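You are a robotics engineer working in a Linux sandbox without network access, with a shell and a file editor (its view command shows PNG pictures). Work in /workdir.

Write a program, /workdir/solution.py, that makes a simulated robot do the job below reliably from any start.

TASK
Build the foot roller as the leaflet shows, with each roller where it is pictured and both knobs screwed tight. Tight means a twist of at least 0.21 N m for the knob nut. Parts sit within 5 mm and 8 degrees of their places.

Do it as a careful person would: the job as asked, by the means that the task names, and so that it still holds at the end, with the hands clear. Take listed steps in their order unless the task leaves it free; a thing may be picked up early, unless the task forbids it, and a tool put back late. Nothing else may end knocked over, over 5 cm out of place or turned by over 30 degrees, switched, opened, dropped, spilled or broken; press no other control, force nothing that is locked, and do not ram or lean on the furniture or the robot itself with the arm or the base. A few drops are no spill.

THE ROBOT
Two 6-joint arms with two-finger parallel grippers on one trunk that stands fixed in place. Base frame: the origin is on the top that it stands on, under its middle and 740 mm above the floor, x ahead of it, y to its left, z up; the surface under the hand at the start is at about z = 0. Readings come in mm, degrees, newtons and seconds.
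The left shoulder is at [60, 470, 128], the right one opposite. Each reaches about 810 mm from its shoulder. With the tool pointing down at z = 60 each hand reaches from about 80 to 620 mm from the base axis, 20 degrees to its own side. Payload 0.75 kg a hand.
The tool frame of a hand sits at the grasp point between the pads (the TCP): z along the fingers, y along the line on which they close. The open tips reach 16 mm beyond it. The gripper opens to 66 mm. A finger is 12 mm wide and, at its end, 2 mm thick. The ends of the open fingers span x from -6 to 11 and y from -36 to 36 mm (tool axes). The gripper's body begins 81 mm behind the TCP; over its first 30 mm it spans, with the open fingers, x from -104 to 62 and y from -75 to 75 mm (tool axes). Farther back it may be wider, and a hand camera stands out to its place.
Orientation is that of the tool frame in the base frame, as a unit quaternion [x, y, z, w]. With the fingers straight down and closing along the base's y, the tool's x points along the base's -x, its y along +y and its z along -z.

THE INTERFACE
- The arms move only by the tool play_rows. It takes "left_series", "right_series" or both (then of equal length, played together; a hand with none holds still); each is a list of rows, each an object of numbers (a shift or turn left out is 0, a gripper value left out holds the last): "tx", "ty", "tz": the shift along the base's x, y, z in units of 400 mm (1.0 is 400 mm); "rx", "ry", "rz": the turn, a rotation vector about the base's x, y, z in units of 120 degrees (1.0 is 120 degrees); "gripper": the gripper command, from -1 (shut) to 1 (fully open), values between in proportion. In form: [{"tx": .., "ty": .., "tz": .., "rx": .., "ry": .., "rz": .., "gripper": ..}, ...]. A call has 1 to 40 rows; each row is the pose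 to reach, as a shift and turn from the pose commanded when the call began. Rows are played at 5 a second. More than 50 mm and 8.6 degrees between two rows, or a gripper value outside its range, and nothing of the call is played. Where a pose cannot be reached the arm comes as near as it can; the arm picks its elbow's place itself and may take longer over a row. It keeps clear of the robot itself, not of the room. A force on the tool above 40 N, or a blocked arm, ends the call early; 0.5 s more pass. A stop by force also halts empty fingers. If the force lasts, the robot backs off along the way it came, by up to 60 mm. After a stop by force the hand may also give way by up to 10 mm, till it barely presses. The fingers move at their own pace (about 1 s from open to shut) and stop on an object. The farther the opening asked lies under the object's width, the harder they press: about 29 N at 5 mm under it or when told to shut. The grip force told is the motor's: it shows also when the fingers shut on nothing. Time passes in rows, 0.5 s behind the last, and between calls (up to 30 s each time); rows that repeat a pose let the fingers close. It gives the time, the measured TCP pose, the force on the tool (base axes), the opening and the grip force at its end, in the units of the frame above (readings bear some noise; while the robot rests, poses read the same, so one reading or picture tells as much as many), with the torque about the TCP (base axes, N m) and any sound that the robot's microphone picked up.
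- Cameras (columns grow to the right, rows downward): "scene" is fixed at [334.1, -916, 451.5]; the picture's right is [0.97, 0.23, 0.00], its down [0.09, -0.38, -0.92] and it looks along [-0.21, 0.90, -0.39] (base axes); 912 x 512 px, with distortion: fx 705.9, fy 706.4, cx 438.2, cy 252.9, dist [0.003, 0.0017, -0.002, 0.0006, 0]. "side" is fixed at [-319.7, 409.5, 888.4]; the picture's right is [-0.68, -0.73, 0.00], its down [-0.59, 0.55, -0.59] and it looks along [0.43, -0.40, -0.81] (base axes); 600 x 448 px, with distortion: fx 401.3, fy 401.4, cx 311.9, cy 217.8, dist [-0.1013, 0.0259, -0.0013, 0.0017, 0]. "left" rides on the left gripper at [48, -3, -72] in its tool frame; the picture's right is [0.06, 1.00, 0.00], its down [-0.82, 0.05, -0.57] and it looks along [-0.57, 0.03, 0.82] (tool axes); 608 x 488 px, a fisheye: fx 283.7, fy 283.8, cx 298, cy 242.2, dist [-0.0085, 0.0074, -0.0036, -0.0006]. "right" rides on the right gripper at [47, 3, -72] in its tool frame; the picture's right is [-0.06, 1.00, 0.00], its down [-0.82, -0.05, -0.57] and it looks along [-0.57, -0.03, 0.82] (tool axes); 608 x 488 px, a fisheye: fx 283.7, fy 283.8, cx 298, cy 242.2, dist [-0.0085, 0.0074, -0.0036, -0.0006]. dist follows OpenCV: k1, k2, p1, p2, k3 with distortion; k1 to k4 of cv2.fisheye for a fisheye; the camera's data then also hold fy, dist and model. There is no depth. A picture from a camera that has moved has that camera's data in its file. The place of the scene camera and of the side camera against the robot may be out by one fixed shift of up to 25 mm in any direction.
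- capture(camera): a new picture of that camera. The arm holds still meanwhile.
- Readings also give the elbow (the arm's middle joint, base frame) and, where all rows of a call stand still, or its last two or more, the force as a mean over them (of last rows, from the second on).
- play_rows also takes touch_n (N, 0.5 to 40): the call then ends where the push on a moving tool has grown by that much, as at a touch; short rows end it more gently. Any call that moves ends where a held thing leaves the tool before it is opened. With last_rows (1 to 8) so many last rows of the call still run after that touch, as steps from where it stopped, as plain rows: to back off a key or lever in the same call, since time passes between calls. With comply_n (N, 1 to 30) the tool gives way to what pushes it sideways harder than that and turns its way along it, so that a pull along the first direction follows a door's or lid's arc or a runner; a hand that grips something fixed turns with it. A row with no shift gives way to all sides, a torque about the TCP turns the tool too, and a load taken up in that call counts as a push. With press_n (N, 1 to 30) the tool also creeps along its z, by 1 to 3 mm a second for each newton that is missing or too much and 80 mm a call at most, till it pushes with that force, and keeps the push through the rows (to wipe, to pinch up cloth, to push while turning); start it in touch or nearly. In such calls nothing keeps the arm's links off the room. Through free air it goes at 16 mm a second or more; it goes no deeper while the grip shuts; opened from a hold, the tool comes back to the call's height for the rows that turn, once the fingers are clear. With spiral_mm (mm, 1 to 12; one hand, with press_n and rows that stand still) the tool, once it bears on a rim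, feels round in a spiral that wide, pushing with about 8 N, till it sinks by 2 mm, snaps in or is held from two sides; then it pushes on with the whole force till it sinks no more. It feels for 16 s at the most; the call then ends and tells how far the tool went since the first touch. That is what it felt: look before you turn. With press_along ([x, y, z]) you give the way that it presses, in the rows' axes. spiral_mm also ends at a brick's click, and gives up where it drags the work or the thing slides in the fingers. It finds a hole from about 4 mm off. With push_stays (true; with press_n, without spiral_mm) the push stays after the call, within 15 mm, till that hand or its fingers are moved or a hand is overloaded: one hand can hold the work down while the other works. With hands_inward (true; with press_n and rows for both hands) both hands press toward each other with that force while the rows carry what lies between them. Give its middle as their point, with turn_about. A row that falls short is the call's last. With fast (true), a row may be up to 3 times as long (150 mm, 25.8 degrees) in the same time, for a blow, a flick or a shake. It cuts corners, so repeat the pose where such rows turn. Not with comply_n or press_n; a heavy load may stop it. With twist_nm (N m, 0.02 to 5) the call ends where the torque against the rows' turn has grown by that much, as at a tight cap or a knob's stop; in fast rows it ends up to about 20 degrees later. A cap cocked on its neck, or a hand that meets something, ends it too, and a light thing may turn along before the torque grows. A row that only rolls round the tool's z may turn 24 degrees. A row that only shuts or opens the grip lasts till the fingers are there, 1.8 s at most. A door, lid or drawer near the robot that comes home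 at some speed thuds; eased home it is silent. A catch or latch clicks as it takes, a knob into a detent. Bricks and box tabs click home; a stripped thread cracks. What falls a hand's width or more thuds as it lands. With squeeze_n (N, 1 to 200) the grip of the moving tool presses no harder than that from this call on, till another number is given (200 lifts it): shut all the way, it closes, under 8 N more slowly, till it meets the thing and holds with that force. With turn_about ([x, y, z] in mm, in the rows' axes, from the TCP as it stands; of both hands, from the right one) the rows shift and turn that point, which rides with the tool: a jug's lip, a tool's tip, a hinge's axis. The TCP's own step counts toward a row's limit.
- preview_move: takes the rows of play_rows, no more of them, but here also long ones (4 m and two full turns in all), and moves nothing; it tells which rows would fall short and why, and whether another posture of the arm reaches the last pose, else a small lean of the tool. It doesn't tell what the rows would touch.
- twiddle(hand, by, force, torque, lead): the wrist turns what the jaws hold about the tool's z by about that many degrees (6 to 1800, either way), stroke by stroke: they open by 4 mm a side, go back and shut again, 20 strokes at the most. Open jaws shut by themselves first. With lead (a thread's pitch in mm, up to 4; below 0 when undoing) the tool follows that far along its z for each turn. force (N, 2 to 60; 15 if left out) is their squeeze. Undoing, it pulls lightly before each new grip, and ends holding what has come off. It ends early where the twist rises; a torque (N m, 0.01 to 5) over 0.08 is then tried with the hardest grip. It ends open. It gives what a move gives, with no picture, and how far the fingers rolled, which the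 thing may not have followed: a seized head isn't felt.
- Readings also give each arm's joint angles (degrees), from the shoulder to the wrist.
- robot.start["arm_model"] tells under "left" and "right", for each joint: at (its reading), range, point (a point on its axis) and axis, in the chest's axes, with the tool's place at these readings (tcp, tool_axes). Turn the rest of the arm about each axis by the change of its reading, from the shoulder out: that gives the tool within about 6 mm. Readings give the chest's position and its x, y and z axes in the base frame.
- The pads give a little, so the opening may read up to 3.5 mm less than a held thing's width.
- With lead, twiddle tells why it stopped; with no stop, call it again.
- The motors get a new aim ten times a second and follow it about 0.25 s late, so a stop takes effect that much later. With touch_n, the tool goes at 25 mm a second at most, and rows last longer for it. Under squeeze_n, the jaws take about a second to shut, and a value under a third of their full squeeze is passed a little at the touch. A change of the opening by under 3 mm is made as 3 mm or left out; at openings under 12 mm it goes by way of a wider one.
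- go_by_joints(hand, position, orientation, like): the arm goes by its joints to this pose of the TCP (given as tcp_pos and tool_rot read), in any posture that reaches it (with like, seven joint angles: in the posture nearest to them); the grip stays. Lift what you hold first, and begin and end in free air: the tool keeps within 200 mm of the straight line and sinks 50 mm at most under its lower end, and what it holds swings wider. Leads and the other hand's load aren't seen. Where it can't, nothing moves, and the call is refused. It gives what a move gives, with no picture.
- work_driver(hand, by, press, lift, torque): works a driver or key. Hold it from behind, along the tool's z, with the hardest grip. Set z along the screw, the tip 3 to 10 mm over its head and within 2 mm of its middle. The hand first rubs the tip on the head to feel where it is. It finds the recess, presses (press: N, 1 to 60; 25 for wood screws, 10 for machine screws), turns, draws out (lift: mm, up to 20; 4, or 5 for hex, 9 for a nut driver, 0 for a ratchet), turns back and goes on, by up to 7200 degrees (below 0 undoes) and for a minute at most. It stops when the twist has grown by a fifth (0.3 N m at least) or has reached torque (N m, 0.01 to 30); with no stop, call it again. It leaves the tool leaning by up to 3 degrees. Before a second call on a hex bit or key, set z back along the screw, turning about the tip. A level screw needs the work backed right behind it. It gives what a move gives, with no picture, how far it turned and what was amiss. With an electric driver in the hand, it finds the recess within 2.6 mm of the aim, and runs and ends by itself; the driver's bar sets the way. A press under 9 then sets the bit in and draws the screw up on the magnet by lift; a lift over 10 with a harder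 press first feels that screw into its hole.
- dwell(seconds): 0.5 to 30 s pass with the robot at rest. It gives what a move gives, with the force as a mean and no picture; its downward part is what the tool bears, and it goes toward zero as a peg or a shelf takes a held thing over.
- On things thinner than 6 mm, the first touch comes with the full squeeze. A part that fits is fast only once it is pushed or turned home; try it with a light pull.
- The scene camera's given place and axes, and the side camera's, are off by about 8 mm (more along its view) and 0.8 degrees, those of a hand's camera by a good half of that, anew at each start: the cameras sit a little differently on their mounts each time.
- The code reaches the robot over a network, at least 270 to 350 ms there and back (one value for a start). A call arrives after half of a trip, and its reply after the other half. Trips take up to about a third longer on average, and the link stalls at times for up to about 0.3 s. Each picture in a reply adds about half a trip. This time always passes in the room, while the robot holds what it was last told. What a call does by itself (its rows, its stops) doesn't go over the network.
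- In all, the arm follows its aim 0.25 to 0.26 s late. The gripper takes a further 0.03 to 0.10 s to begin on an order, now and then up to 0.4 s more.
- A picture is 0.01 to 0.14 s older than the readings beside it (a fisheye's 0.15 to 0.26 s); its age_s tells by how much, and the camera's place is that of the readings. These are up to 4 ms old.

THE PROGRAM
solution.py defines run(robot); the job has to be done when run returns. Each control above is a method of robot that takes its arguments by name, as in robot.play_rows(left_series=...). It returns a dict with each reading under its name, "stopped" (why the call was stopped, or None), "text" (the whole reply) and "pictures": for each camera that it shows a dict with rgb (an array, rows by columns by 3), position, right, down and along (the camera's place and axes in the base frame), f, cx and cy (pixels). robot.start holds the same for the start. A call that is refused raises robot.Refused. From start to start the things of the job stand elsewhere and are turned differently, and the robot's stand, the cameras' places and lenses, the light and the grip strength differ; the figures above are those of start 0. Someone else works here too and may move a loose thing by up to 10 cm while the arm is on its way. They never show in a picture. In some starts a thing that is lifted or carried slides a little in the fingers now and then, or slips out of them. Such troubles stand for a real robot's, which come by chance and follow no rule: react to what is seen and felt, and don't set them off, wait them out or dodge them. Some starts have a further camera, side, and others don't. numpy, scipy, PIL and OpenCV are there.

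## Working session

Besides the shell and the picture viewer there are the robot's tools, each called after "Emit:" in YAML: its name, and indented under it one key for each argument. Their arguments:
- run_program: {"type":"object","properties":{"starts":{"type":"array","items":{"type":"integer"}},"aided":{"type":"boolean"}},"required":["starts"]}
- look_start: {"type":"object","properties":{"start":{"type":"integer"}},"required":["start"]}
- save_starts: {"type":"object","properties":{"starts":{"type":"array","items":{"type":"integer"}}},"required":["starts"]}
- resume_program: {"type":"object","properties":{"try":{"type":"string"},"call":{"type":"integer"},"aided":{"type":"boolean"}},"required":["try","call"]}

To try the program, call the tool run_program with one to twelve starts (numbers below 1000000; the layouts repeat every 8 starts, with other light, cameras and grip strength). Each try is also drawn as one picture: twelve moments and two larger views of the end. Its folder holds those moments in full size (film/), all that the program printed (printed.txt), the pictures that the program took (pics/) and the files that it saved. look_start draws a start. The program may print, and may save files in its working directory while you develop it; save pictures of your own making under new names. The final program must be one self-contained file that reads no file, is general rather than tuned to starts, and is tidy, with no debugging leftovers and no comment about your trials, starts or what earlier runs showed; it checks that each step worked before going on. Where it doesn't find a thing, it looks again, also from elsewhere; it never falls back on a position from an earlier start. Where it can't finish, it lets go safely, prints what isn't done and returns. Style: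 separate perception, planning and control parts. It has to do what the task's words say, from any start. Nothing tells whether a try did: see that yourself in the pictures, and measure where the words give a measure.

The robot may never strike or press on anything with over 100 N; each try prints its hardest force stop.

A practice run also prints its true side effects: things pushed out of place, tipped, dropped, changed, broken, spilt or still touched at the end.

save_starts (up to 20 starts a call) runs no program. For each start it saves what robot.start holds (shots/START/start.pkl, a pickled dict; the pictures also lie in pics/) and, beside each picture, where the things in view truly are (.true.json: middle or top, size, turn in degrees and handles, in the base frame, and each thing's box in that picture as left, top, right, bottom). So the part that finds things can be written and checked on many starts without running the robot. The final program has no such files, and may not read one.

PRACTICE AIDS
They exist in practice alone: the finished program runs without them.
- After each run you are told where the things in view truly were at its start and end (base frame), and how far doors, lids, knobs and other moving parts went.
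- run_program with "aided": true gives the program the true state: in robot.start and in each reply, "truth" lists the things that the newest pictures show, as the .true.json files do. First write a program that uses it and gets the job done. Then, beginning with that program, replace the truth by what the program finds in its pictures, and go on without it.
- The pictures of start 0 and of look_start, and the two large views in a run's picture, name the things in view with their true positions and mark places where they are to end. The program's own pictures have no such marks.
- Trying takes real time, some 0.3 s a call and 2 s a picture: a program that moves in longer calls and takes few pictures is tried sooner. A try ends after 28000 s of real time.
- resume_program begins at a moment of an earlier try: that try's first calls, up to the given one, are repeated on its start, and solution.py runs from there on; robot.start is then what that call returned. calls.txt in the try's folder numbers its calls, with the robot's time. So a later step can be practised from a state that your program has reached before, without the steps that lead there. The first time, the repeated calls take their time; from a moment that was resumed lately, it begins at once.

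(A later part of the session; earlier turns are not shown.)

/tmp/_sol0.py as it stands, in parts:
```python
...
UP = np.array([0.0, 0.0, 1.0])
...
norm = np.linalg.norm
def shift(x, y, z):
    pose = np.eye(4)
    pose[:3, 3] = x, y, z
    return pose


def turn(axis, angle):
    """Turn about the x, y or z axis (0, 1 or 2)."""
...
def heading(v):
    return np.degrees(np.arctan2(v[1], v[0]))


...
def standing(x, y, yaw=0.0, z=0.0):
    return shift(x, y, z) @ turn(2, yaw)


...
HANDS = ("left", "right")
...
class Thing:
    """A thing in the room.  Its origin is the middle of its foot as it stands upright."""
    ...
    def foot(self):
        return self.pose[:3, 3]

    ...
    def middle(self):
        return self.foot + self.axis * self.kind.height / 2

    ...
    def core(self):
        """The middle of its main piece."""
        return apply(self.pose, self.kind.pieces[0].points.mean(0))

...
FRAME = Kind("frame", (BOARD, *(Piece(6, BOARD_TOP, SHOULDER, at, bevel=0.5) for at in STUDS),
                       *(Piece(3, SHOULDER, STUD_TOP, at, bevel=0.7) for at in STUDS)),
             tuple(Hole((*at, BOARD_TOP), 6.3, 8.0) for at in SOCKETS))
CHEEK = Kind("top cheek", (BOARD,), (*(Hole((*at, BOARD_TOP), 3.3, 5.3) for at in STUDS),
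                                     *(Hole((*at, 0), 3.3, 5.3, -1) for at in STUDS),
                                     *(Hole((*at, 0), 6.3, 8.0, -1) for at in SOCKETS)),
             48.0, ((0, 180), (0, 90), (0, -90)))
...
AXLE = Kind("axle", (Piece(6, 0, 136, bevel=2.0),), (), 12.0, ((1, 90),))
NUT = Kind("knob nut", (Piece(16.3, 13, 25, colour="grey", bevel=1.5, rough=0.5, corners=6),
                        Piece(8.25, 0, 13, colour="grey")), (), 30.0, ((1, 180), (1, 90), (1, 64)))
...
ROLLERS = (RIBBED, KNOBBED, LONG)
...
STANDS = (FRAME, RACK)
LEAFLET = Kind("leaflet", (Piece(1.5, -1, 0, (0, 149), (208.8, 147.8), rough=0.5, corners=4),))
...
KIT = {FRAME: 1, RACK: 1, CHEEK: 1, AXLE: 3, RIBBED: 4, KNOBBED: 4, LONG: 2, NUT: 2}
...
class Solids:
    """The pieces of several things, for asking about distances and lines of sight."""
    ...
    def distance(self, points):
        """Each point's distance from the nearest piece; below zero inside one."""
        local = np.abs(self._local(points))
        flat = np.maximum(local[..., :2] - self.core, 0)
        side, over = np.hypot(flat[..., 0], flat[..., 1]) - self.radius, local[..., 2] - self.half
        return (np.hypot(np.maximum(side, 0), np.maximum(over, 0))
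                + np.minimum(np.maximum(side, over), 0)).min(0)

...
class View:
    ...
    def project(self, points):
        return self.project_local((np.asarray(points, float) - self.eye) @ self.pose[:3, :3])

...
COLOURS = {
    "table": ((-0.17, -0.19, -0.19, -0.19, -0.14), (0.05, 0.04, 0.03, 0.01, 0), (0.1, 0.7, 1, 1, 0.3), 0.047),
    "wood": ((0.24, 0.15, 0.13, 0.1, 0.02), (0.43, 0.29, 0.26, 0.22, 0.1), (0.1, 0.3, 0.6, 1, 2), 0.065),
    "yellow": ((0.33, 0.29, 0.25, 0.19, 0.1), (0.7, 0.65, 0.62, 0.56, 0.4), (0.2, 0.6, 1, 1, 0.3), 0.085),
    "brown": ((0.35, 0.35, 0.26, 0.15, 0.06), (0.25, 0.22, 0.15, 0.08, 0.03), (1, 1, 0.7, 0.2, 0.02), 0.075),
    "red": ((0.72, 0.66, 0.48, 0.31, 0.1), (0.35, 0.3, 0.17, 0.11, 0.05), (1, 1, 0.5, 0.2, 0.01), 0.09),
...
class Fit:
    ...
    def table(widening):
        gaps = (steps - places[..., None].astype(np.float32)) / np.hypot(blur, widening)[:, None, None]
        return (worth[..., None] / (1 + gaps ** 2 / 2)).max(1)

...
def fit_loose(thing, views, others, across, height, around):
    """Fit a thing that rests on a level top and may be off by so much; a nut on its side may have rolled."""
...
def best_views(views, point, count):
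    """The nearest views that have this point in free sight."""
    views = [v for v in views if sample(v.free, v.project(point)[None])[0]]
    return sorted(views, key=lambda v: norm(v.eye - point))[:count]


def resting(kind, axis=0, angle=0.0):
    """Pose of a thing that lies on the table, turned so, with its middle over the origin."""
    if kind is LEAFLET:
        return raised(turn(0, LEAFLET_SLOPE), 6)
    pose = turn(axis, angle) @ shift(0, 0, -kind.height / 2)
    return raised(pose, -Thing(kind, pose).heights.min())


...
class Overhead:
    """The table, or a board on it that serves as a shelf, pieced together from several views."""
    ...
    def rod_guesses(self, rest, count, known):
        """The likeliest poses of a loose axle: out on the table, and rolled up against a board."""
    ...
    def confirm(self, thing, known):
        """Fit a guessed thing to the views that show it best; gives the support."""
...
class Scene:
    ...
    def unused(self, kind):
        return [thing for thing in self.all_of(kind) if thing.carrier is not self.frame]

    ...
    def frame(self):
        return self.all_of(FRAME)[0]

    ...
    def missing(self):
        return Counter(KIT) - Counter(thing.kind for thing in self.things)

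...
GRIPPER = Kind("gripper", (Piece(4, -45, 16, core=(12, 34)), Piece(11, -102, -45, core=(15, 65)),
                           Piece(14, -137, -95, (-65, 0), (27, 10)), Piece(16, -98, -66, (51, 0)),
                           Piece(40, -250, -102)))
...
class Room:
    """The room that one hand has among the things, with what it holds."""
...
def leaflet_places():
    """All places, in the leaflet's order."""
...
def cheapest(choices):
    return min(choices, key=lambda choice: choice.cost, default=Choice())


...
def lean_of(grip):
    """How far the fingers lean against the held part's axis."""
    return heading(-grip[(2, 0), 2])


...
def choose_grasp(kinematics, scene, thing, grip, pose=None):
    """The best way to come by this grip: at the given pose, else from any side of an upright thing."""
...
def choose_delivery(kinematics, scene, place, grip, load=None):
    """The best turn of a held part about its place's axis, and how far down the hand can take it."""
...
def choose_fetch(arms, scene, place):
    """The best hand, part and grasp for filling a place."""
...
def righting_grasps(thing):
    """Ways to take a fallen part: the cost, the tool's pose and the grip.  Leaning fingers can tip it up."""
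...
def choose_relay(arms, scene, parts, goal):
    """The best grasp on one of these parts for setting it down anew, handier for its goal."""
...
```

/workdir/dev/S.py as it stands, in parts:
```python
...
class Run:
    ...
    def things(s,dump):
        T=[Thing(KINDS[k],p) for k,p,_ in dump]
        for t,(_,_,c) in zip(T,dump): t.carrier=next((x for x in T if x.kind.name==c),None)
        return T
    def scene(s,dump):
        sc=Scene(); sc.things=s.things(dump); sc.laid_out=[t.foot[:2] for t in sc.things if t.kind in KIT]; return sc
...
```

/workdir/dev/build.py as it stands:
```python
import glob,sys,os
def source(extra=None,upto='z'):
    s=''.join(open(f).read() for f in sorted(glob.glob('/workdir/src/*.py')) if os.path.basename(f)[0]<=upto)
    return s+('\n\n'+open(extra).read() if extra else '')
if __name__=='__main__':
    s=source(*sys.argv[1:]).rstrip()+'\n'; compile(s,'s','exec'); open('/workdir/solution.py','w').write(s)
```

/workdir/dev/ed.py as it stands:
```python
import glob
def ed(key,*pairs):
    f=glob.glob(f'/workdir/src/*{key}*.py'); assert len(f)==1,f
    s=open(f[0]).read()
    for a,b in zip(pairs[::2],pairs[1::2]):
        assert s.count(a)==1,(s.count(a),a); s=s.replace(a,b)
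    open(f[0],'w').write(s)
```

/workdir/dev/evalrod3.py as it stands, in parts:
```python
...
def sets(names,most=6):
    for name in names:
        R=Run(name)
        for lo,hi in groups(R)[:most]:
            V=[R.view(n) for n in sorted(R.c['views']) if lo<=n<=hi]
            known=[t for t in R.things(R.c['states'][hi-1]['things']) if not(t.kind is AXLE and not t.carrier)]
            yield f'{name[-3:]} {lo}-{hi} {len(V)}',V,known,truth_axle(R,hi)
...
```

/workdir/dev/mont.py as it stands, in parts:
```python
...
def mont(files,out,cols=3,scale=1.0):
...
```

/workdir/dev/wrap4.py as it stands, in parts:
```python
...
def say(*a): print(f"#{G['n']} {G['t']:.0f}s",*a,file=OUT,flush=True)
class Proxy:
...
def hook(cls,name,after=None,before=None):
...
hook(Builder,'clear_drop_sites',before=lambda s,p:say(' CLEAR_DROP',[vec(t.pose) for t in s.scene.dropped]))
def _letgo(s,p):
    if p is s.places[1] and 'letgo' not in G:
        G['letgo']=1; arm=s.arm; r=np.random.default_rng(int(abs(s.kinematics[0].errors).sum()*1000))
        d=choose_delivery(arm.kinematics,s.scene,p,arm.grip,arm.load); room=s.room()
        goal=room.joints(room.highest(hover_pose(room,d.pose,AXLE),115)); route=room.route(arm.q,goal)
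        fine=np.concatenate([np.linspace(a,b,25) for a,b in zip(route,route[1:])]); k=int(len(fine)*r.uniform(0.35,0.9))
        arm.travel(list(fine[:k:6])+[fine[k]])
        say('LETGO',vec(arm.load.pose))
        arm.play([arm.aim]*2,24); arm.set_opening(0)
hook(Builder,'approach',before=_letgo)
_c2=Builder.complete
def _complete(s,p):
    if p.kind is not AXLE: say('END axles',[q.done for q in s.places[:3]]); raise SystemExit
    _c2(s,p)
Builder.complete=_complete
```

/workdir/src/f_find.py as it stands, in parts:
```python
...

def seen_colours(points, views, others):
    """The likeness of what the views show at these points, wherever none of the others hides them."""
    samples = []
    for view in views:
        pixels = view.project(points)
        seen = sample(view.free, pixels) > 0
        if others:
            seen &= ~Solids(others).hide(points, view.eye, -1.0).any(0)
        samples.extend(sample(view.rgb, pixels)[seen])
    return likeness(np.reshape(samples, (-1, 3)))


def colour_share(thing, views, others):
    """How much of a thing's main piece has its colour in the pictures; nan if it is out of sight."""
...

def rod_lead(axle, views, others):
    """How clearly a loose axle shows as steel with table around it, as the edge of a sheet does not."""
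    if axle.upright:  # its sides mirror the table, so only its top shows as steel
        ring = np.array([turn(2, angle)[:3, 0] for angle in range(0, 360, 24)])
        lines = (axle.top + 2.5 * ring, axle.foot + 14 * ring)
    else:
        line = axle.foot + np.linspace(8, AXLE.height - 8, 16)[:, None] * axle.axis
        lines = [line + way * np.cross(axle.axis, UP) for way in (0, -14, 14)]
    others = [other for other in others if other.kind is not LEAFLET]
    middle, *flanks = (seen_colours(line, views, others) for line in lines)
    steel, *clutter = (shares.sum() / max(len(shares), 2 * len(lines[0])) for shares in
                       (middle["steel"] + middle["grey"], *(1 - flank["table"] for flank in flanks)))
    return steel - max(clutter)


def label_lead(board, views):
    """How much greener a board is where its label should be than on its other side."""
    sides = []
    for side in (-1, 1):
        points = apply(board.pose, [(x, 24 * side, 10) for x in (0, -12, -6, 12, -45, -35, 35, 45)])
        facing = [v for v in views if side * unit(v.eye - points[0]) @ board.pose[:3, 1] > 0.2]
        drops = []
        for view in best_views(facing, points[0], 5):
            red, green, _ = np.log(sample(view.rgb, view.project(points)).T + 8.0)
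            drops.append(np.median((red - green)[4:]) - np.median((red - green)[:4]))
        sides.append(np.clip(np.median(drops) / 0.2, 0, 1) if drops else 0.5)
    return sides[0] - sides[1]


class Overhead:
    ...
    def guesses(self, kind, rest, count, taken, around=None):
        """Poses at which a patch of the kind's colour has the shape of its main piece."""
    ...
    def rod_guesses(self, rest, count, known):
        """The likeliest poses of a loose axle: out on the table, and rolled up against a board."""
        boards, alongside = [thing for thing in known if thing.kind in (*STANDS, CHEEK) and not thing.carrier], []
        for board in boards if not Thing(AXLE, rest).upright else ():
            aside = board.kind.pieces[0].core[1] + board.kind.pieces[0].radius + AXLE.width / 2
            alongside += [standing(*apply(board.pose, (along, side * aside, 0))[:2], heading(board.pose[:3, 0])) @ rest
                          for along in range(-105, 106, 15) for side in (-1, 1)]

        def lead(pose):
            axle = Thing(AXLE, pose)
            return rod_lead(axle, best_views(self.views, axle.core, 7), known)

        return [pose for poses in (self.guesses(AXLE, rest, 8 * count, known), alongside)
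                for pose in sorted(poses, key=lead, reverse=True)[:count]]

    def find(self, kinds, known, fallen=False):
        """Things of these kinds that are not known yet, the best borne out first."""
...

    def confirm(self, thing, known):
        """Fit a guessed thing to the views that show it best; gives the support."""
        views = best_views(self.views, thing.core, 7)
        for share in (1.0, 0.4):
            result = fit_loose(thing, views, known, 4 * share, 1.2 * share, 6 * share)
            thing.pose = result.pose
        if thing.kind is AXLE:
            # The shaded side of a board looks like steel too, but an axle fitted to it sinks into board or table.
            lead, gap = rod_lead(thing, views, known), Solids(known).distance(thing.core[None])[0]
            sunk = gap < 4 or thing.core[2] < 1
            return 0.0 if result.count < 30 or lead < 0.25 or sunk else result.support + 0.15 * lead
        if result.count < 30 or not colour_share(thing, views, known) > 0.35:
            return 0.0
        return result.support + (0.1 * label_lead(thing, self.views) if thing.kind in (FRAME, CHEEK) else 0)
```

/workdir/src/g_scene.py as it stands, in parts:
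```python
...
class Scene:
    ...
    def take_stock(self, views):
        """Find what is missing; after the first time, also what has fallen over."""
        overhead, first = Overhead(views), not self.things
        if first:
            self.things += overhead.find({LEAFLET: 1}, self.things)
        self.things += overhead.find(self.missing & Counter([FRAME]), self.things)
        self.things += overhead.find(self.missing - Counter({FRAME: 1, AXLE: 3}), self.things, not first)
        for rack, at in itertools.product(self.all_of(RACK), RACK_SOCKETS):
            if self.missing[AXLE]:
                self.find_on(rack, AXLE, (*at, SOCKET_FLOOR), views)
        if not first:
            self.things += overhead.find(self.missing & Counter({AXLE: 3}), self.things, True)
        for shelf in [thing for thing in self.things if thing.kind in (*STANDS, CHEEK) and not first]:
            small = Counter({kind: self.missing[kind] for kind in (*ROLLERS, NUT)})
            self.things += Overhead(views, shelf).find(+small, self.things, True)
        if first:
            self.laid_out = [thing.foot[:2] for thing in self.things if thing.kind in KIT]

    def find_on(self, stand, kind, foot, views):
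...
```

```bash
cd /workdir/dev; cat > e9.py <<'E'
import re
from ed import ed
s=open('/workdir/src/f_find.py').read()
a=s.index('def rod_lead'); b=s.index('def label_lead')
s=s[:a]+'''def rod_lead(axle, views, others):
    """How clearly a loose axle shows as steel with table around it, as the edge of a sheet does not."""
    others = [other for other in others if other.kind is not LEAFLET]
    steel, clutter = ("steel", "grey"), set(COLOURS) - {"table"}

    def share(points, colours):
        seen = seen_colours(points, views, others)
        return sum(seen[colour].sum() for colour in colours) / max(len(seen["table"]), 2 * len(points))

    if axle.upright:  # its sides mirror the table, so only its top shows as steel
        ring = np.array([turn(2, angle)[:3, 0] for angle in range(0, 360, 24)])
        return (share(axle.top + 2.5 * ring, steel) - share(axle.top + 12 * ring, steel)
                - share(axle.foot + 14 * ring, clutter))
    line, aside = axle.foot + np.linspace(8, AXLE.height - 8, 16)[:, None] * axle.axis, 14 * np.cross(axle.axis, UP)
    return share(line, steel) - max(share(line + aside, clutter), share(line - aside, clutter))


'''+s[b:]
open('/workdir/src/f_find.py','w').write(s)
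ed('f_find','self.guesses(AXLE, rest, 8 * count, known)','self.guesses(AXLE, rest, 60, known)')
E
python3 e9.py
(python3 evalrod4.py 322 323 320 321 > /tmp/r1.txt 2>&1; python3 evalrod4.py old > /tmp/r3.txt 2>&1 )& python3 evalrod4.py 325 326 324 327 > /tmp/r2.txt 2>&1; python3 evalrod4.py none > /tmp/r4.txt 2>&1; wait; cat /tmp/r1.txt /tmp/r2.txt /tmp/r3.txt | cut -c1-180 | sed 's/\.0,/,/g;s/\.0]/]/g'; grep -c . /tmp/r4.txt; grep false /tmp/r4.txt
```

```text
322 118-129 5 ([102, -144, 68], 0) 1.9s REAL up [ 108. -143.   67.] l0.71>0.69 s0.75
322 118-145 12 ([102, -144, 68], 0) 3.0s REAL up [ 108. -143.   67.] l0.77>0.78 s0.77
322 118-172 24 ([102, -144, 68], 0) 4.0s REAL up [ 108. -143.   67.] l0.77>0.78 s0.77
322 204-215 5 ([102, -144, 68], 0) 1.9s REAL up [ 108. -143.   68.] l0.85>0.86 s0.78
322 204-230 12 ([102, -144, 68], 0) 3.4s REAL up [ 108. -143.   68.] l0.79>0.80 s0.79
322 204-259 24 ([102, -144, 68], 0) 4.0s REAL up [ 108. -143.   68.] l0.79>0.79 s0.77
322 260-271 5 ([102, -144, 68], 0) 1.6s 
322 260-286 12 ([102, -144, 68], 0) 2.8s REAL up [ 108. -143.   69.] l0.37>0.39 s0.70
322 260-312 24 ([102, -144, 68], 0) 3.7s REAL up [ 108. -143.   67.] l0.77>0.78 s0.76
322 313-363 24 ([102, -144, 68], 0) 4.0s REAL up [ 108. -143.   68.] l0.73>0.73 s0.76
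322 364-375 5 ([102, -144, 68], 0) 1.8s 
323 123-134 5 ([274, 92, 68], 0) 1.9s 
323 123-149 12 ([274, 92, 68], 0) 3.1s 
323 123-176 24 ([274, 92, 68], 0) 3.7s 
323 207-218 5 ([274, 92, 68], 0) 1.9s REAL up [276.  96.  68.] l0.55>0.59 s0.78
323 207-233 12 ([274, 92, 68], 0) 3.5s REAL up [276.  96.  68.] l0.56>0.59 s0.78
323 207-260 24 ([274, 92, 68], 0) 3.8s REAL up [276.  96.  68.] l0.52>0.53 s0.76
323 261-272 5 ([274, 92, 68], 0) 1.7s REAL up [275.  95.  67.] l0.38>0.41 s0.71
323 261-287 12 ([274, 92, 68], 0) 3.1s REAL up [276.  95.  66.] l0.48>0.76 s0.75
323 261-313 24 ([274, 92, 68], 0) 3.8s REAL up [276.  96.  68.] l0.33>0.55 s0.77
323 333-384 24 ([274, 92, 68], 0) 3.9s 
323 385-396 5 ([274, 92, 68], 0) 1.9s REAL up [276.  95.  67.] l0.34>0.39 s0.76
320 101-112 5 ([271, 69, 27], 71) 2.0s 
320 101-128 12 ([271, 69, 27], 71) 3.2s 
320 101-155 24 ([271, 69, 27], 71) 3.9s 
320 203-216 5 ([271, 69, 27], 71) 2.1s 
320 203-231 12 ([271, 69, 27], 71) 3.7s 
320 203-257 24 ([271, 69, 27], 71) 4.0s 
320 258-269 5 ([271, 69, 27], 71) 2.0s 
320 258-284 12 ([271, 69, 27], 71) 3.0s 
320 258-311 24 ([271, 69, 27], 71) 3.9s 
320 312-362 24 ([271, 69, 27], 71) 3.9s 
320 363-374 5 ([271, 69, 27], 71) 1.8s 
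321 136-148 5 ([282, 82, 6], 90) 2.1s REAL flat [323.  51.   7.] l0.35>0.38 s0.50
321 206-217 5 ([31, 120, 6], 90) 1.8s REAL flat [ 33. 124.   7.] l0.72>0.74 s0.73
325 110-121 5 ([125, -31, 68], 0) 2.1s REAL up [126. -28.  68.] l0.45>0.48 s0.65
325 110-136 12 ([125, -31, 68], 0) 3.6s REAL up [125. -29.  69.] l0.47>0.50 s0.66
325 110-163 24 ([125, -31, 68], 0) 4.0s REAL up [125. -29.  70.] l0.54>0.55 s0.64
325 196-207 5 ([125, -31, 68], 0) 2.1s REAL up [126. -29.  68.] l0.47>0.58 s0.67
325 196-222 12 ([125, -31, 68], 0) 3.6s REAL up [125. -29.  69.] l0.51>0.49 s0.71
325 196-249 24 ([125, -31, 68], 0) 4.3s REAL up [126. -29.  69.] l0.54>0.51 s0.67
325 250-261 5 ([125, -31, 68], 0) 1.6s REAL up [126. -30.  68.] l0.77>0.34 s0.73 | false flat [ 189. -160.    5.] l0.32>0.27 s0.54
325 283-334 24 ([125, -31, 68], 0) 4.0s REAL up [125. -29.  69.] l0.40>0.54 s0.66
325 335-346 5 ([125, -31, 68], 0) 1.6s REAL up [126. -30.  68.] l0.79>0.75 s0.76 | false flat [ 192. -166.    6.] l0.26>0.28 s0.50
325 335-361 12 ([125, -31, 68], 0) 3.1s REAL up [126. -30.  68.] l0.38>0.68 s0.69
325 335-388 24 ([125, -31, 68], 0) 4.2s REAL up [125. -29.  68.] l0.59>0.57 s0.64
326 98-109 5 ([244, 141, 68], 0) 2.1s REAL up [248. 139.  69.] l0.51>0.45 s0.64
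326 98-124 12 ([244, 141, 68], 0) 3.5s REAL up [248. 138.  69.] l0.52>0.50 s0.67
326 98-151 24 ([244, 141, 68], 0) 4.1s REAL up [248. 138.  69.] l0.51>0.47 s0.66
326 185-196 5 ([244, 141, 68], 0) 2.2s REAL up [248. 138.  68.] l0.39>0.51 s0.66
326 185-212 12 ([244, 141, 68], 0) 3.6s REAL up [248. 138.  69.] l0.54>0.51 s0.70
326 185-239 24 ([244, 141, 68], 0) 4.2s REAL up [248. 138.  69.] l0.50>0.48 s0.68
326 240-251 5 ([244, 141, 68], 0) 1.8s REAL up [248. 141.  68.] l0.18>0.13 s0.00
326 240-266 12 ([244, 141, 68], 0) 2.9s REAL up [248. 138.  68.] l0.47>0.43 s0.71
326 240-292 24 ([244, 141, 68], 0) 4.0s REAL up [248. 138.  69.] l0.45>0.50 s0.69
326 293-343 24 ([244, 141, 68], 0) 4.2s REAL up [248. 138.  69.] l0.54>0.52 s0.69
326 344-355 5 ([244, 141, 68], 0) 2.0s REAL up [248. 140.  68.] l0.12>0.13 s0.00
324 120-132 5 ([280, 79, 6], 90) 1.9s REAL flat [280.  82.   6.] l0.78>0.85 s0.57 | REAL flat [243. 106.   6.] l0.57>0.67 s0.50 | REAL flat [320.  56.   5.] l0.45>0.43 s0.49
324 201-212 5 ([107, 296, 6], 90) 1.7s 
324 201-227 12 ([107, 296, 6], 90) 3.1s REAL flat [111. 300.   7.] l0.82>0.29 s0.61
327 104-115 5 ([236, 115, 6], 90) 2.2s REAL flat [243. 116.   8.] l0.25>0.35 s0.57
327 159-171 5 ([239, 116, 6], 90) 1.8s 
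327 159-186 12 ([239, 116, 6], 90) 3.3s REAL flat [246. 117.   8.] l0.37>0.59 s0.61
039_start313 121-133 ((268, 42), 90) 2.1s REAL flat [277.  43.   2.] l0.56>0.47 s0.53
039_start313 121-148 ((268, 42), 90) 3.4s REAL flat [277.  48.   4.] l0.56>0.26 s0.52
039_start313 176-188 ((268, 42), 90) 2.0s REAL flat [277.  39.  10.] l0.20>0.27 s0.54
039_start313 214-226 ((306, 28), 90) 1.7s REAL flat [311.  29.   2.] l0.70>0.71 s0.58
039_start313 253-300 ((78, -255), 90) 3.6s REAL flat [  80. -251.    7.] l0.76>0.56 s0.69
040_start313 207-219 ((268, 42), 90) 2.1s REAL flat [275.  26.   1.] l0.23>0.36 s0.54
040_start313 225-237 ((268, 42), 90) 1.6s REAL flat [276.  44.   3.] l0.63>0.55 s0.52 | REAL flat [274.  13.   3.] l0.63>0.59 s0.49
040_start313 258-310 ((221, 31), 90) 3.7s REAL flat [221.  35.   5.] l0.67>0.66 s0.78 | REAL flat [221.  18.   6.] l0.65>0.64 s0.78 | REAL flat [220.  48.   5.] l0.66>0.67 s0.73
040_start313 334-347 ((221, 31), 90) 2.0s REAL flat [221.  29.   3.] l0.66>0.68 s0.82 | REAL flat [222.  13.   3.] l0.62>0.65 s0.79 | REAL flat [221.  30.   2.] l0.75>0.73 s0.77
040_start313 360-410 ((221, 31), 90) 3.5s REAL flat [221.  22.   4.] l0.65>0.71 s0.76 | REAL flat [221.  35.   4.] l0.68>0.72 s0.75 | REAL flat [220.  48.   4.] l0.66>0.73 s0.71
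36
039_start306 None 1.7s false flat [151. 418.   6.] l0.28>0.28 s0.53
039_start308 None 1.7s false up [30. 56. 68.] l0.31>0.34 s0.45 | false flat [ 194. -299.    6.] l0.20>0.34 s0.43
039_start310 None 1.8s false flat [ -77. -343.    6.] l0.33>0.25 s0.68
039_start311 None 1.9s false flat [ -74. -163.    4.] l0.27>0.25 s0.55
```

```bash
cd /workdir/dev; python3 - <<'E'
from ed import ed
ed('f_find','lead < 0.25 or sunk','lead < 0.3 or sunk')
E
cd ../runs; sed -n '/^#18[0-9] /,/^#204 /p' 042_start321/out.txt | grep -v track_seated | cut -c1-210; echo; sed -n '/^#217 .*STOCK/,/^#24[0-9] /p' 042_start321/out.txt | grep -v track_seated| cut -c1-210; echo; sed -n '/^#186 .*STOCK/,/^#210 /p' 042_start327/out.txt | grep -v track_seated| cut -c1-210;  echo; sed -n '/^#17[89] /,/^#199 /p' 042_start324/out.txt | grep -v track_seated| cut -c1-210
```

```text
#180 428s    track frame ok 0.77/291 [191.6  18.9   0.6 -86.9   0.0] d [0.1 0.2 0.1] err[2.6 2.9 0.1] ttilt 0 tyaw -87
#180 428s FILL left axle
#180 428s  close_on axle left [316.0  57.2  20.1 -41.2 142.0] cost 3.4
#183 440s    track axle ok 0.58/67 [374.4   5.8   7.4  24.8  90.0] d [-0.2  0.1  0.1] err[ 42.4 -30.1   1.4] ttilt 90 tyaw -133
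#185 443s    track axle ok 0.56/148 [371.1   5.0   7.2  24.6  90.0] d [-3.3 -0.8 -0.2] err[ 39.2 -30.7   1.2] ttilt 90 tyaw -133
#186 445s    settle True 1 [-0.5 -0.3 -0.0] [-0.1 -0.3  0.2] F [-0.6  0.5  1.3]
#189 450s    settle True 2 [ 0.0 -0.2  0.4] [-0.1  0.2 -0.1] F [0.0 0.3 1.4]
#190 451s    grip 10.6 22.4
#193 456s    track_held axle ok 0.56/129 [357.3  17.4  36.7 136.4  60.6] d [-14.7  11.5 -41.1] err[ 32.6 -22.5  -5.9] ttilt 90 tyaw -133
#193 456s  PUT_DOWN
#195 466s    track_held axle ok 0.44/108 [ 26.5 167.1  58.1 -90.9   9.1] d [  1.1 -10.2  16.2] err[ -1.1  17.7 -21.7] ttilt 149 tyaw 54
#197 472s    settle True 1 [-2.1 -0.1  0.1] [-0.1 -0.2 -0.5] F [ 0.2 -1.3  1.2]
#198 475s    move miss [ 1.8  0.7 -0.8  0.2 -0.1  0.2] F [0.2 0.5 0.5] foot [ 27.0 176.0  -1.4] 
#200 477s     play_rows heard: thud
#201 482s  close_on axle left [ 27.6 175.5 112.0  88.8 165.0] cost 0.2
#204 486s    track axle FAIL 0.36/93 [ 27.6 175.5   0.0 -91.2   0.0] d [-3.9  0.6  0.0] err[-3.4 55.5 62.0] ttilt 90 tyaw 5

#217 522s   STOCK [('axle', array([39.4, 56.2,  7.5, 95.2, 90.0]), 'err[2.3 3.9 1.5] ttilt 90 tyaw 5')] missing []
#217 522s  close_on axle left [ 33.3 123.9  21.0  95.2 180.0] cost 29.8
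#221 540s    track axle ok 0.62/101 [46.2 56.1  7.6 95.4 90.0] d [ 6.8 -0.1  0.1] err[8.9 3.8 1.6] ttilt 90 tyaw 5
#223 543s    track axle ok 0.69/235 [39.5 54.4  5.8 94.9 90.0] d [-6.8 -1.8 -1.9] err[ 2.6  2.1 -0.2] ttilt 90 tyaw 5
#224 545s    settle True 1 [ 0.4 -0.5  0.2] [-0.1  0.2  0.1] F [0.5 3.2 0.6]
#226 548s    settle True 1 [-0.4  0.4  0.3] [-0.1 -0.2 -0.3] F [ 0.2 -0.3  1.2]
#227 550s    grip 10.8 21.4
#230 554s    track_held axle ok 0.78/174 [ 41.1  55.7  78.1 -59.6  90.4] d [-0.1 -0.3  0.5] err[ 3.2  2.5 -0.4] ttilt 90 tyaw 5
#230 554s  PUT_DOWN
#232 561s    track_held axle ok 0.76/177 [-12.5 115.5  51.8 -74.8  90.2] d [-0.1 -0.0 -0.0] err[ 3.4  1.8 -1.4] ttilt 90 tyaw -31
#234 567s    move miss [3.0 0.9 0.1 0.1 0.0 0.2] F [-0.7  0.3  1.3] foot [ -6.1 117.1   5.5] 
#237 571s  close_on axle left [  22.3  165.7   18.8 -120.3  142.0] cost 8.7
#241 584s    track axle ok 0.56/98 [ -5.3 115.4   5.8 -29.0  90.0] d [ 0.7 -2.0 -0.1] err[ 6.7 -2.2 -0.2] ttilt 90 tyaw 150

#186 457s   STOCK [('axle', array([254.4,  49.7,   7.7,  96.8,  90.0]), 'err[7.3 1.2 1.7] ttilt 90 tyaw 6')] missing []
#186 457s  close_on axle left [244.9 129.2  19.8 -83.2 135.0] cost 8.6
#189 471s    track axle ok 0.70/97 [256.0  48.9   7.7  79.4  90.0] d [ 1.5 -0.8  0.0] err[8.8 0.4 1.7] ttilt 90 tyaw 6
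#191 475s    track axle ok 0.68/235 [255.7  47.0   7.9  79.3  90.0] d [-0.2 -1.9  0.2] err[ 8.6 -1.5  1.9] ttilt 90 tyaw 6
#192 476s    settle True 1 [-0.1 -0.3  0.1] [0.2 0.1 0.2] F [ 0.1 -0.2  1.3]
#195 481s    settle False 2 [ 0.6  0.7 -2.7] [0.1 0.1 0.5] F [-3.7  2.8 10.9]
#196 483s    grip 10.6 31.9
#199 488s    track_held axle ok 0.74/158 [ 255.6   50.8   80.5 -134.9   90.6] d [-0.3 -0.5  6.6] err[ 6.2 -0.7 -0.2] ttilt 90 tyaw 6
#199 488s  PUT_DOWN
#202 500s    track_held axle ok 0.72/160 [200.9 303.2  44.9 -89.7   2.6] d [0.1 1.6 1.5] err[ 5.0 -2.9  2.8] ttilt 1 tyaw 103
#204 506s    move miss [ 2.4 -1.2  3.4 -0.8 -0.1  0.5] F [-1.6 -1.6  9.8] foot [202.6 297.8   3.1] 
#207 513s  close_on axle left [202.9 298.6 112.0 135.0 175.0] cost 0.7
#210 520s    track axle FAIL 0.21/79 [202.9 298.6   0.0 -45.0   0.0] d [-2.6  0.6 -0.0] err[  5.9 -74.4  62.0] ttilt 90 tyaw -7

#179 426s    track axle ok 0.65/98 [132.6 286.6   5.4 149.8  90.0] d [-1.6  3.3 -0.6] err[-3.7  0.8 -0.6] ttilt 90 tyaw -30
#181 430s    track axle ok 0.78/244 [132.5 286.5   5.4 149.7  90.0] d [-0.1 -0.1 -0.0] err[-3.8  0.8 -0.6] ttilt 90 tyaw -30
#182 431s    settle True 1 [-1.0 -0.5 -0.1] [-0.2  0.2 -0.2] F [0.1 0.3 0.6]
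#185 436s    settle True 2 [-0.7 -0.4  0.4] [-0.1  0.3  0.0] F [ 1.1 -0.3  1.4]
#186 438s    grip 10.7 32.7
#189 442s    track_held axle ok 0.71/178 [132.2 288.8  76.1 -74.6  89.7] d [0.0 0.0 0.2] err[-4.0  1.0  0.5] ttilt 90 tyaw -30
#189 442s  PUT_DOWN
#191 450s    track_held axle ok 0.73/178 [102.9 225.2  44.3 -89.8   0.3] d [ 0.1 -0.1 -0.2] err[-3.4  1.4 -0.7] ttilt 0 tyaw 11
#193 456s    move miss [ 2.9 -1.4  1.1  0.0 -0.4  0.2] F [-0.8 -0.2  0.6] foot [103.4 223.7   0.6] 
#196 463s  close_on axle left [102.1 224.2 112.0 105.0 175.0] cost 0.7
#199 469s    track axle FAIL 0.16/81 [102.1 224.2   0.0 -75.0   0.0] d [-0.6 -0.8  0.0] err[ -4.9 -71.8  62.0] ttilt 90 tyaw -5
```

```bash
cd /workdir/dev; cat > e10.py <<'E'
from ed import ed
ed('f_find','''        for share in (1.0, 0.4):
            result = fit_loose(thing, views, known, 4 * share, 1.2 * share, 6 * share)
            thing.pose = result.pose
        if thing.kind is AXLE:
''','''        thing.pose = fit_loose(thing, views, known, 4, 1.2, 6).pose
        if thing.kind is AXLE and not thing.upright:  # its long edges fit anywhere along it
            slid = [replace(thing, pose=thing.pose @ shift(0, 0, way)) for way in range(-60, 61, 6)]
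            thing.pose = max(slid, key=lambda axle: rod_lead(axle, views, known)).pose
        result = fit_loose(thing, views, known, 1.6, 0.5, 2.4)
        thing.pose = result.pose
        if thing.kind is AXLE:
''')
ed('i_choose','''def free_spots(kinematics, scene, load, goal):
''','''def choose_rescue(arms, scene, place):
    """The best grasp for taking a fallen axle straight to its place; stood on the table, it topples easily."""
    choices = []
    for thing, kinematics in itertools.product(scene.unused(AXLE), arms):
        for cost, tool, grip in () if thing.upright else righting_grasps(thing):
            grasp = choose_grasp(kinematics, scene, thing, grip, tool)
            if grasp.cost < np.inf and abs(lean_of(grip)) < 58:
                cost += grasp.cost + choose_delivery(kinematics, scene, place, grip).cost
                choices.append(replace(grasp, cost=cost))
    return cheapest(choices)


def free_spots(kinematics, scene, load, goal):
''')
ed('p_job','''            grasp = choose_fetch(self.kinematics, self.scene, place)
            if grasp.cost < np.inf:
''','''            grasp = choose_fetch(self.kinematics, self.scene, place)
            if grasp.cost == np.inf and place.kind is AXLE:
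                grasp = choose_rescue(self.kinematics, self.scene, place)
            if grasp.cost < np.inf:
''')
E
python3 e10.py; cat > t_resc.py <<'E'
from recon import *
rng=np.random.default_rng(0)
for s in range(320,328):
    R=Run('042_start%d'%s); n=max(n for n,st in R.c['states'].items() if sum(st['done'])==2)
    sc=R.scene(R.c['states'][n]['things']); sc.things=[t for t in sc.things if t.kind is not GRIPPER and not (t.kind is AXLE and t.carrier is not sc.frame)]
    P=leaflet_places(); arms=[R.K[h] for h in HANDS]; out=[]; t0=time.time()
    while len(out)<8:
        t=Thing(AXLE,standing(rng.uniform(60,300),rng.uniform(-250,250),rng.uniform(0,180))@resting(AXLE,1,90))
        if Room(arms[0],sc.things,0).solids.distance(t.foot+np.linspace(0,136,12)[:,None]*t.axis).min()<8: continue
        sc.things.append(t); a=choose_rescue(arms,sc,P[2]); b=choose_relay(arms,sc,[t],sc.frame.foot); sc.things.pop()
        out.append(f'{a.cost:.0f}/{b.cost:.0f}')
    print(s,*out,f'{time.time()-t0:.0f}s',flush=True)
E
(python3 evalrod4.py 321 324 327 320 325 > /tmp/r1.txt 2>&1; python3 evalrod4.py old > /tmp/r3.txt 2>&1 )& python3 t_resc.py; python3 evalrod4.py none > /tmp/r4.txt 2>&1; wait; cat /tmp/r1.txt /tmp/r3.txt | grep "flat\|90)" | cut -c1-180 | sed 's/\.0,/,/g;s/\.0]/]/g'; grep -c . /tmp/r4.txt; grep false /tmp/r4.txt
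```

```text
320 inf/35 7/6 3/2 inf/28 inf/39 inf/32 inf/28 15/14 18s
321 3/2 9/8 inf/inf inf/26 inf/25 inf/25 inf/37 8/7 16s
322 inf/34 inf/inf 4/3 15/14 inf/29 17/16 10/9 6/5 13s
323 8/7 4/3 inf/38 2/1 4/2 2/2 3/2 11/10 10s
324 inf/inf inf/38 inf/inf 12/2 inf/inf 14/13 11/9 inf/inf 11s
325 6/5 inf/25 3/2 2/1 inf/29 inf/inf 2/2 4/2 13s
326 9/7 inf/28 6/2 2/1 inf/26 6/5 11/10 8/4 19s
327 10/9 4/3 3/2 9/7 3/2 16/13 7/6 inf/33 11s
321 136-148 5 ([282, 82, 6], 90) 3.4s 
321 206-217 5 ([31, 120, 6], 90) 2.7s REAL flat [ 34. 119.   8.] l0.72>0.77 s0.73
324 120-132 5 ([280, 79, 6], 90) 2.7s REAL flat [284.  80.   6.] l0.57>0.88 s0.56 | REAL flat [282.  81.   5.] l0.45>0.87 s0.56 | REAL flat [285.  79.   6.] l0.78>0.88 s0.55
324 201-212 5 ([107, 296, 6], 90) 2.4s 
324 201-227 12 ([107, 296, 6], 90) 4.6s 
327 104-115 5 ([236, 115, 6], 90) 3.4s REAL flat [240. 152.   8.] l0.25>0.38 s0.48
327 159-171 5 ([239, 116, 6], 90) 2.5s 
327 159-186 12 ([239, 116, 6], 90) 4.7s REAL flat [247. 113.   7.] l0.37>0.61 s0.61
039_start313 121-133 ((268, 42), 90) 3.3s REAL flat [277.  42.   2.] l0.56>0.47 s0.53 | REAL flat [275.  28.   4.] l0.35>0.52 s0.46
039_start313 121-148 ((268, 42), 90) 5.2s REAL flat [276.  29.   5.] l0.56>0.35 s0.49
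039_start313 176-188 ((268, 42), 90) 3.3s 
039_start313 214-226 ((306, 28), 90) 2.7s REAL flat [310.  25.   2.] l0.70>0.77 s0.57 | REAL flat [309.  24.   2.] l0.26>0.76 s0.54
039_start313 253-300 ((78, -255), 90) 5.6s REAL flat [  80. -251.    7.] l0.76>0.56 s0.69
040_start313 207-219 ((268, 42), 90) 3.3s REAL flat [276.  38.   1.] l0.23>0.31 s0.58
040_start313 225-237 ((268, 42), 90) 2.3s REAL flat [274.  25.   3.] l0.63>0.66 s0.52 | REAL flat [275.  36.   3.] l0.63>0.64 s0.51
040_start313 258-310 ((221, 31), 90) 5.5s REAL flat [221.  35.   5.] l0.69>0.66 s0.79 | REAL flat [220.  41.   6.] l0.65>0.68 s0.79 | REAL flat [221.  37.   5.] l0.66>0.67 s0.75
040_start313 334-347 ((221, 31), 90) 3.1s REAL flat [222.  14.   3.] l0.62>0.66 s0.78 | REAL flat [221.  36.   3.] l0.69>0.84 s0.78 | REAL flat [221.  35.   2.] l0.75>0.76 s0.78
040_start313 360-410 ((221, 31), 90) 5.2s REAL flat [221.  22.   4.] l0.65>0.71 s0.76 | REAL flat [221.  30.   4.] l0.66>0.74 s0.75 | REAL flat [222.  23.   4.] l0.68>0.71 s0.73
36
039_start308 None 2.5s false up [30. 57. 68.] l0.31>0.34 s0.46
039_start311 None 2.5s false flat [ -74. -115.    5.] l0.27>0.00 s0.47
```

```bash
cd /workdir/dev; cat > t324.py <<'E'
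from evalrod3 import *
ims=[]
for name,V,known,tr in sets(['042_start324','042_start321','042_start327'],4):
    if name.split()[1] not in('201-227','136-148','104-115'): continue
    O=Overhead(V); print(name,tr['centre'],tr['yaw']); k=0
    for pose in O.rod_guesses(resting(AXLE,1,90),4,known):
        t=Thing(AXLE,pose); vs=best_views(V,t.core,7)
        if norm(t.middle[:2]-tr['centre'][:2])>90: continue
        a=(np.round(t.middle),round(heading(t.axis)),round(rod_lead(t,vs,known),2))
        r=fit_loose(t,vs,known,4,1.2,6); t.pose=r.pose; b=(np.round(t.middle),round(heading(t.axis)),round(rod_lead(t,vs,known),2),round(r.support,2))
        t2=Thing(AXLE,pose); s=O.confirm(t2,known)
        print('  ',a,b,np.round(t2.middle),round(heading(t2.axis)),round(rod_lead(t2,vs,known),2),round(s,2))
        if k==0:
            for v in vs[:5]:
                im=v.rgb.copy()
                for tt,c in ((Thing(AXLE,pose),(255,0,0)),(t2,(0,0,255))):
                    for p in v.project(tt.foot+np.linspace(0,136,8)[:,None]*tt.axis): cv2.circle(im,p.round().astype(int),1,c,-1)
                p=v.project(t.middle).round().astype(int); ims.append(cv2.resize(np.pad(im,((90,90),(90,90),(0,0)))[p[1]:p[1]+180,p[0]:p[0]+180],(252,252)))
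        k+=1
mont(ims,'/tmp/a.png',5)
E
python3 t324.py
```

```text
324 201-227 12 [107.0, 296.0, 6.0] -5.0
   (array([103., 295.,   6.]), 85, np.float64(0.82)) (array([111., 299.,   7.]), 85, np.float64(0.26), np.float64(0.56)) [111. 300.   7.] 85 0.28 0.0
321 136-148 5 [282.0, 82.0, 6.0] -133.0
   (array([325.,  52.,   6.]), 142, np.float64(0.35)) (array([324.,  51.,   7.]), 139, np.float64(0.37), np.float64(0.45)) [285.  85.   7.] 137 0.84 0.0
   (array([221.,  21.,   6.]), -87, np.float64(0.23)) (array([216.,  17.,   4.]), -87, np.float64(0.12), np.float64(0.7)) [214.  55.   4.] -87 0.1 0.0
327 104-115 5 [236.0, 115.0, 6.0] 6.0
   (array([244., 112.,   6.]), 95, np.float64(0.25)) (array([243., 116.,   8.]), 96, np.float64(0.35), np.float64(0.52)) [240. 152.   8.] 96 0.41 0.48
   (array([250.,  31.,   6.]), 95, np.float64(0.0)) (array([239.,  37.,   4.]), 90, np.float64(-0.27), np.float64(0.44)) [241.  95.   3.] 89 0.06 0.0
```

View /tmp/a.png

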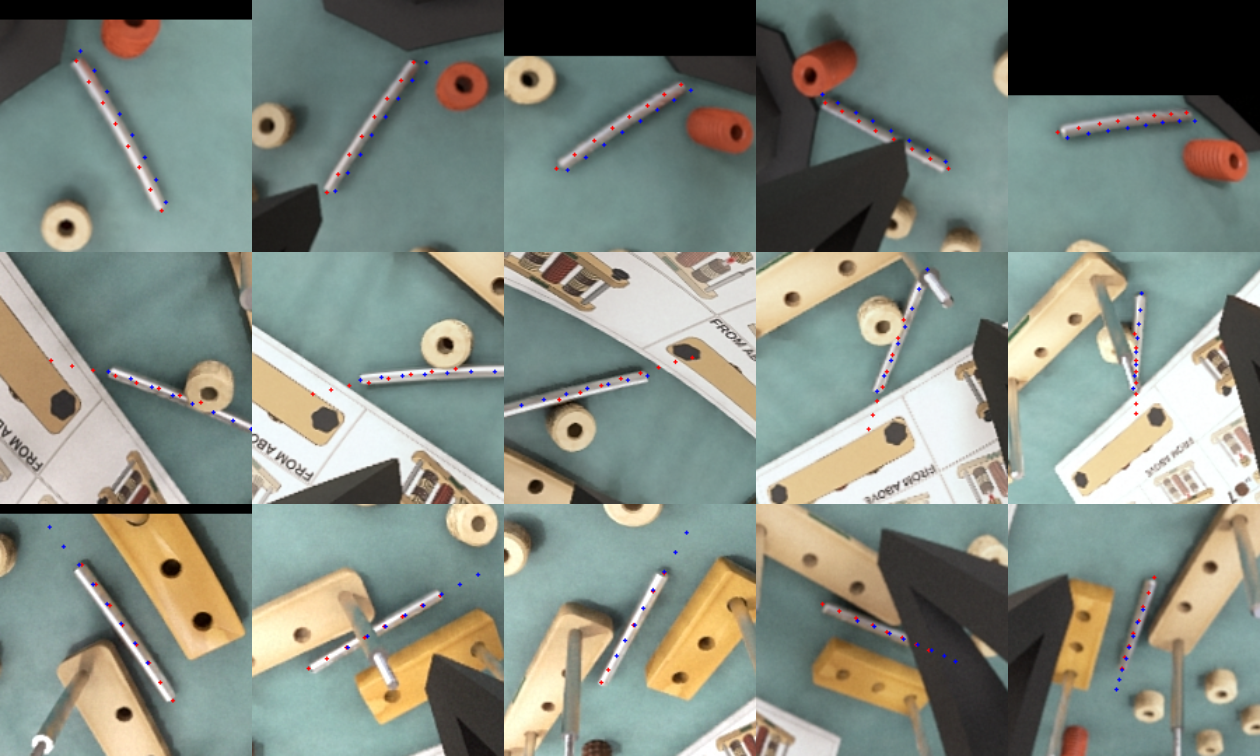

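```bash
cd /workdir/dev; cat > e11.py <<'E'
from ed import ed
s=open('/workdir/src/f_find.py').read()
a=s.index('    def confirm(self')
s=s[:a]+'''    def confirm(self, thing, known):
        """Fit a guessed thing to the views that show it best; gives the support."""
        views, guess = best_views(self.views, thing.core, 7), thing.pose
        thing.pose = fit_loose(thing, views, known, 4, 1.2, 6).pose
        if thing.kind is AXLE and not thing.upright:  # its edges fit anywhere along it, and those of its shadow too
            rivals = [(way, Thing(AXLE, pose @ shift(0, 0, way))) for pose in (thing.pose, guess)
                      for way in range(-60, 61, 10)]
            thing.pose = max(rivals, key=lambda rival: rod_lead(rival[1], views, known) - abs(rival[0]) / 300)[1].pose
        result = fit_loose(thing, views, known, 1.6, 0.5, 2.4)
        thing.pose = result.pose
        if thing.kind is AXLE:
            # The shaded side of a board looks like steel too, but an axle fitted to it sinks into board or table.
            sunk = Solids(boards(known)).distance(thing.core[None])[0] < 4 or thing.core[2] < 1
            lead = rod_lead(thing, views, known)
            return 0.0 if result.count < 30 or lead < 0.3 or sunk else result.support + 0.15 * lead
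        if result.count < 30 or not colour_share(thing, views, known) > 0.35:
            return 0.0
        return result.support + (0.1 * label_lead(thing, self.views) if thing.kind in (FRAME, CHEEK) else 0)


'''
open('/workdir/src/f_find.py','w').write(s)
ed('f_find','''        boards, alongside = [thing for thing in known if thing.kind in (*STANDS, CHEEK) and not thing.carrier], []
        for board in boards if not Thing(AXLE, rest).upright else ():
''','''        alongside = []
        for board in () if Thing(AXLE, rest).upright else boards(known):
''','''def seen_colours(points''','''def boards(things):
    return [thing for thing in things if thing.kind in (*STANDS, CHEEK)]


def seen_colours(points''')
ed('g_scene','''        if not first:
            self.things += overhead.find(self.missing & Counter({AXLE: 3}), self.things, True)
        for shelf in [thing for thing in self.things if thing.kind in (*STANDS, CHEEK) and not first]:
            small = Counter({kind: self.missing[kind] for kind in (*ROLLERS, NUT)})
            self.things += Overhead(views, shelf).find(+small, self.things, True)
        if first:
            self.laid_out = [thing.foot[:2] for thing in self.things if thing.kind in KIT]
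''','''        if first:
            self.laid_out = [thing.foot[:2] for thing in self.things if thing.kind in KIT]
            return
        self.things += overhead.find(self.missing & Counter({AXLE: 3}), self.things, True)
        for shelf in boards(self.things):
            small = Counter({kind: self.missing[kind] for kind in (*ROLLERS, NUT)})
            self.things += Overhead(views, shelf).find(+small, self.things, True)
''')
E
python3 e11.py
(python3 evalrod4.py 321 324 327 320 325 > /tmp/r1.txt 2>&1; )& python3 evalrod4.py old > /tmp/r3.txt 2>&1;  python3 evalrod4.py none > /tmp/r4.txt 2>&1; wait; cat /tmp/r1.txt /tmp/r3.txt | grep "flat\|90)\|Error" | cut -c1-180 | sed 's/\.0,/,/g;s/\.0]/]/g'; grep -c . /tmp/r4.txt; grep "false\|Error" /tmp/r4.txt
```

```text
321 136-148 5 ([282, 82, 6], 90) 3.8s REAL flat [285.  86.   7.] l0.35>0.84 s0.60
321 206-217 5 ([31, 120, 6], 90) 2.9s REAL flat [ 33. 124.   7.] l0.72>0.74 s0.73
324 120-132 5 ([280, 79, 6], 90) 2.9s REAL flat [280.  83.   6.] l0.57>0.86 s0.58 | REAL flat [280.  82.   6.] l0.78>0.85 s0.58 | REAL flat [276.  77.   6.] l0.45>0.63 s0.50
324 201-212 5 ([107, 296, 6], 90) 2.6s REAL flat [104. 295.   7.] l0.90>0.90 s0.56
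324 201-227 12 ([107, 296, 6], 90) 4.8s REAL flat [104. 296.   7.] l0.82>0.80 s0.60
327 104-115 5 ([236, 115, 6], 90) 3.6s REAL flat [243. 116.   8.] l0.25>0.35 s0.57
327 159-171 5 ([239, 116, 6], 90) 2.8s REAL flat [247. 115.   7.] l0.47>0.60 s0.56
327 159-186 12 ([239, 116, 6], 90) 5.3s REAL flat [246. 117.   8.] l0.37>0.59 s0.61
320 203-231 12 ([271, 69, 27], 71) 5.9s REAL flat [214.  56.   6.] l0.35>0.50 s0.44
320 258-269 5 ([271, 69, 27], 71) 3.3s REAL flat [255.  59.   6.] l0.27>0.38 s0.48 | REAL flat [237.  59.   6.] l0.37>0.38 s0.47
320 258-284 12 ([271, 69, 27], 71) 4.8s REAL flat [248.  62.   6.] l0.06>0.34 s0.44
320 363-374 5 ([271, 69, 27], 71) 3.2s REAL flat [233.  60.   6.] l0.26>0.40 s0.48 | REAL flat [235.  60.   6.] l0.34>0.39 s0.47
039_start313 121-133 ((268, 42), 90) 3.5s REAL flat [276.  43.   4.] l0.56>0.54 s0.50
039_start313 121-148 ((268, 42), 90) 5.6s 
039_start313 176-188 ((268, 42), 90) 3.5s 
039_start313 214-226 ((306, 28), 90) 2.7s REAL flat [311.  30.   2.] l0.70>0.71 s0.57 | REAL flat [309.  24.   2.] l0.26>0.76 s0.54
039_start313 253-300 ((78, -255), 90) 5.8s REAL flat [  76. -253.    5.] l0.76>0.86 s0.68
040_start313 207-219 ((268, 42), 90) 3.5s REAL flat [275.  26.   1.] l0.23>0.36 s0.54
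040_start313 225-237 ((268, 42), 90) 2.4s REAL flat [275.  44.   5.] l0.63>0.59 s0.53 | REAL flat [274.  23.   6.] l0.63>0.66 s0.50
040_start313 258-310 ((221, 31), 90) 5.8s REAL flat [221.  21.   6.] l0.65>0.65 s0.79 | REAL flat [221.  35.   5.] l0.67>0.66 s0.78 | REAL flat [220.  48.   5.] l0.66>0.67 s0.73
040_start313 334-347 ((221, 31), 90) 3.3s REAL flat [222.  14.   3.] l0.62>0.66 s0.78 | REAL flat [220.  35.   5.] l0.69>0.60 s0.78 | REAL flat [221.  22.   5.] l0.66>0.59 s0.77
040_start313 360-410 ((221, 31), 90) 5.6s REAL flat [221.  22.   4.] l0.65>0.71 s0.76 | REAL flat [221.  35.   4.] l0.68>0.72 s0.75 | REAL flat [220.  48.   4.] l0.66>0.73 s0.71
36
039_start308 None 2.6s false up [30. 57. 68.] l0.31>0.34 s0.46 | false flat [ 194. -299.    6.] l0.20>0.34 s0.43
039_start313 None 2.6s false flat [265. 308.   6.] l0.24>0.38 s0.52
```

```bash
cd /workdir/dev; python3 - <<'E'
s=open('wrap4.py').read()
a=s.index('def _letgo'); b=s.index("hook(Builder,'approach'")
s=s[:a]+'''def _letgo(s,p):
    if p is s.places[1] and 'letgo' not in G:
        G['letgo']=1; G['now']=np.random.default_rng(int(abs(s.kinematics[0].errors).sum()*1000)).uniform(0.05,0.85)
_g=Proxy.__getattr__
def _ga(s,k):
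    f=_g(s,k)
    if k!='play_rows' or 'now' not in G: return f
    def g(**a):
        rows=next(v for n,v in a.items() if n.endswith('series')); k=int(len(rows)*G.pop('now'))
        while len(rows)<min(k+10,40): rows.append(dict(rows[-1]))
        for j,r in enumerate(rows): r['gripper']=-0.25 if k<=j<k+3 else -1.0
        say('LETGO',k,len(rows)); return f(**a)
    return g
Proxy.__getattr__=_ga
'''+s[b:]
s+='''ATTEMPTS=6
_cr=choose_rescue
def choose_rescue(*a):
    g=_cr(*a); say(' RESCUE',g.cost); return g
'''
open('wrap4.py','w').write(s)
E
python3 build.py wrap4.py
```

```text
(no output)
```

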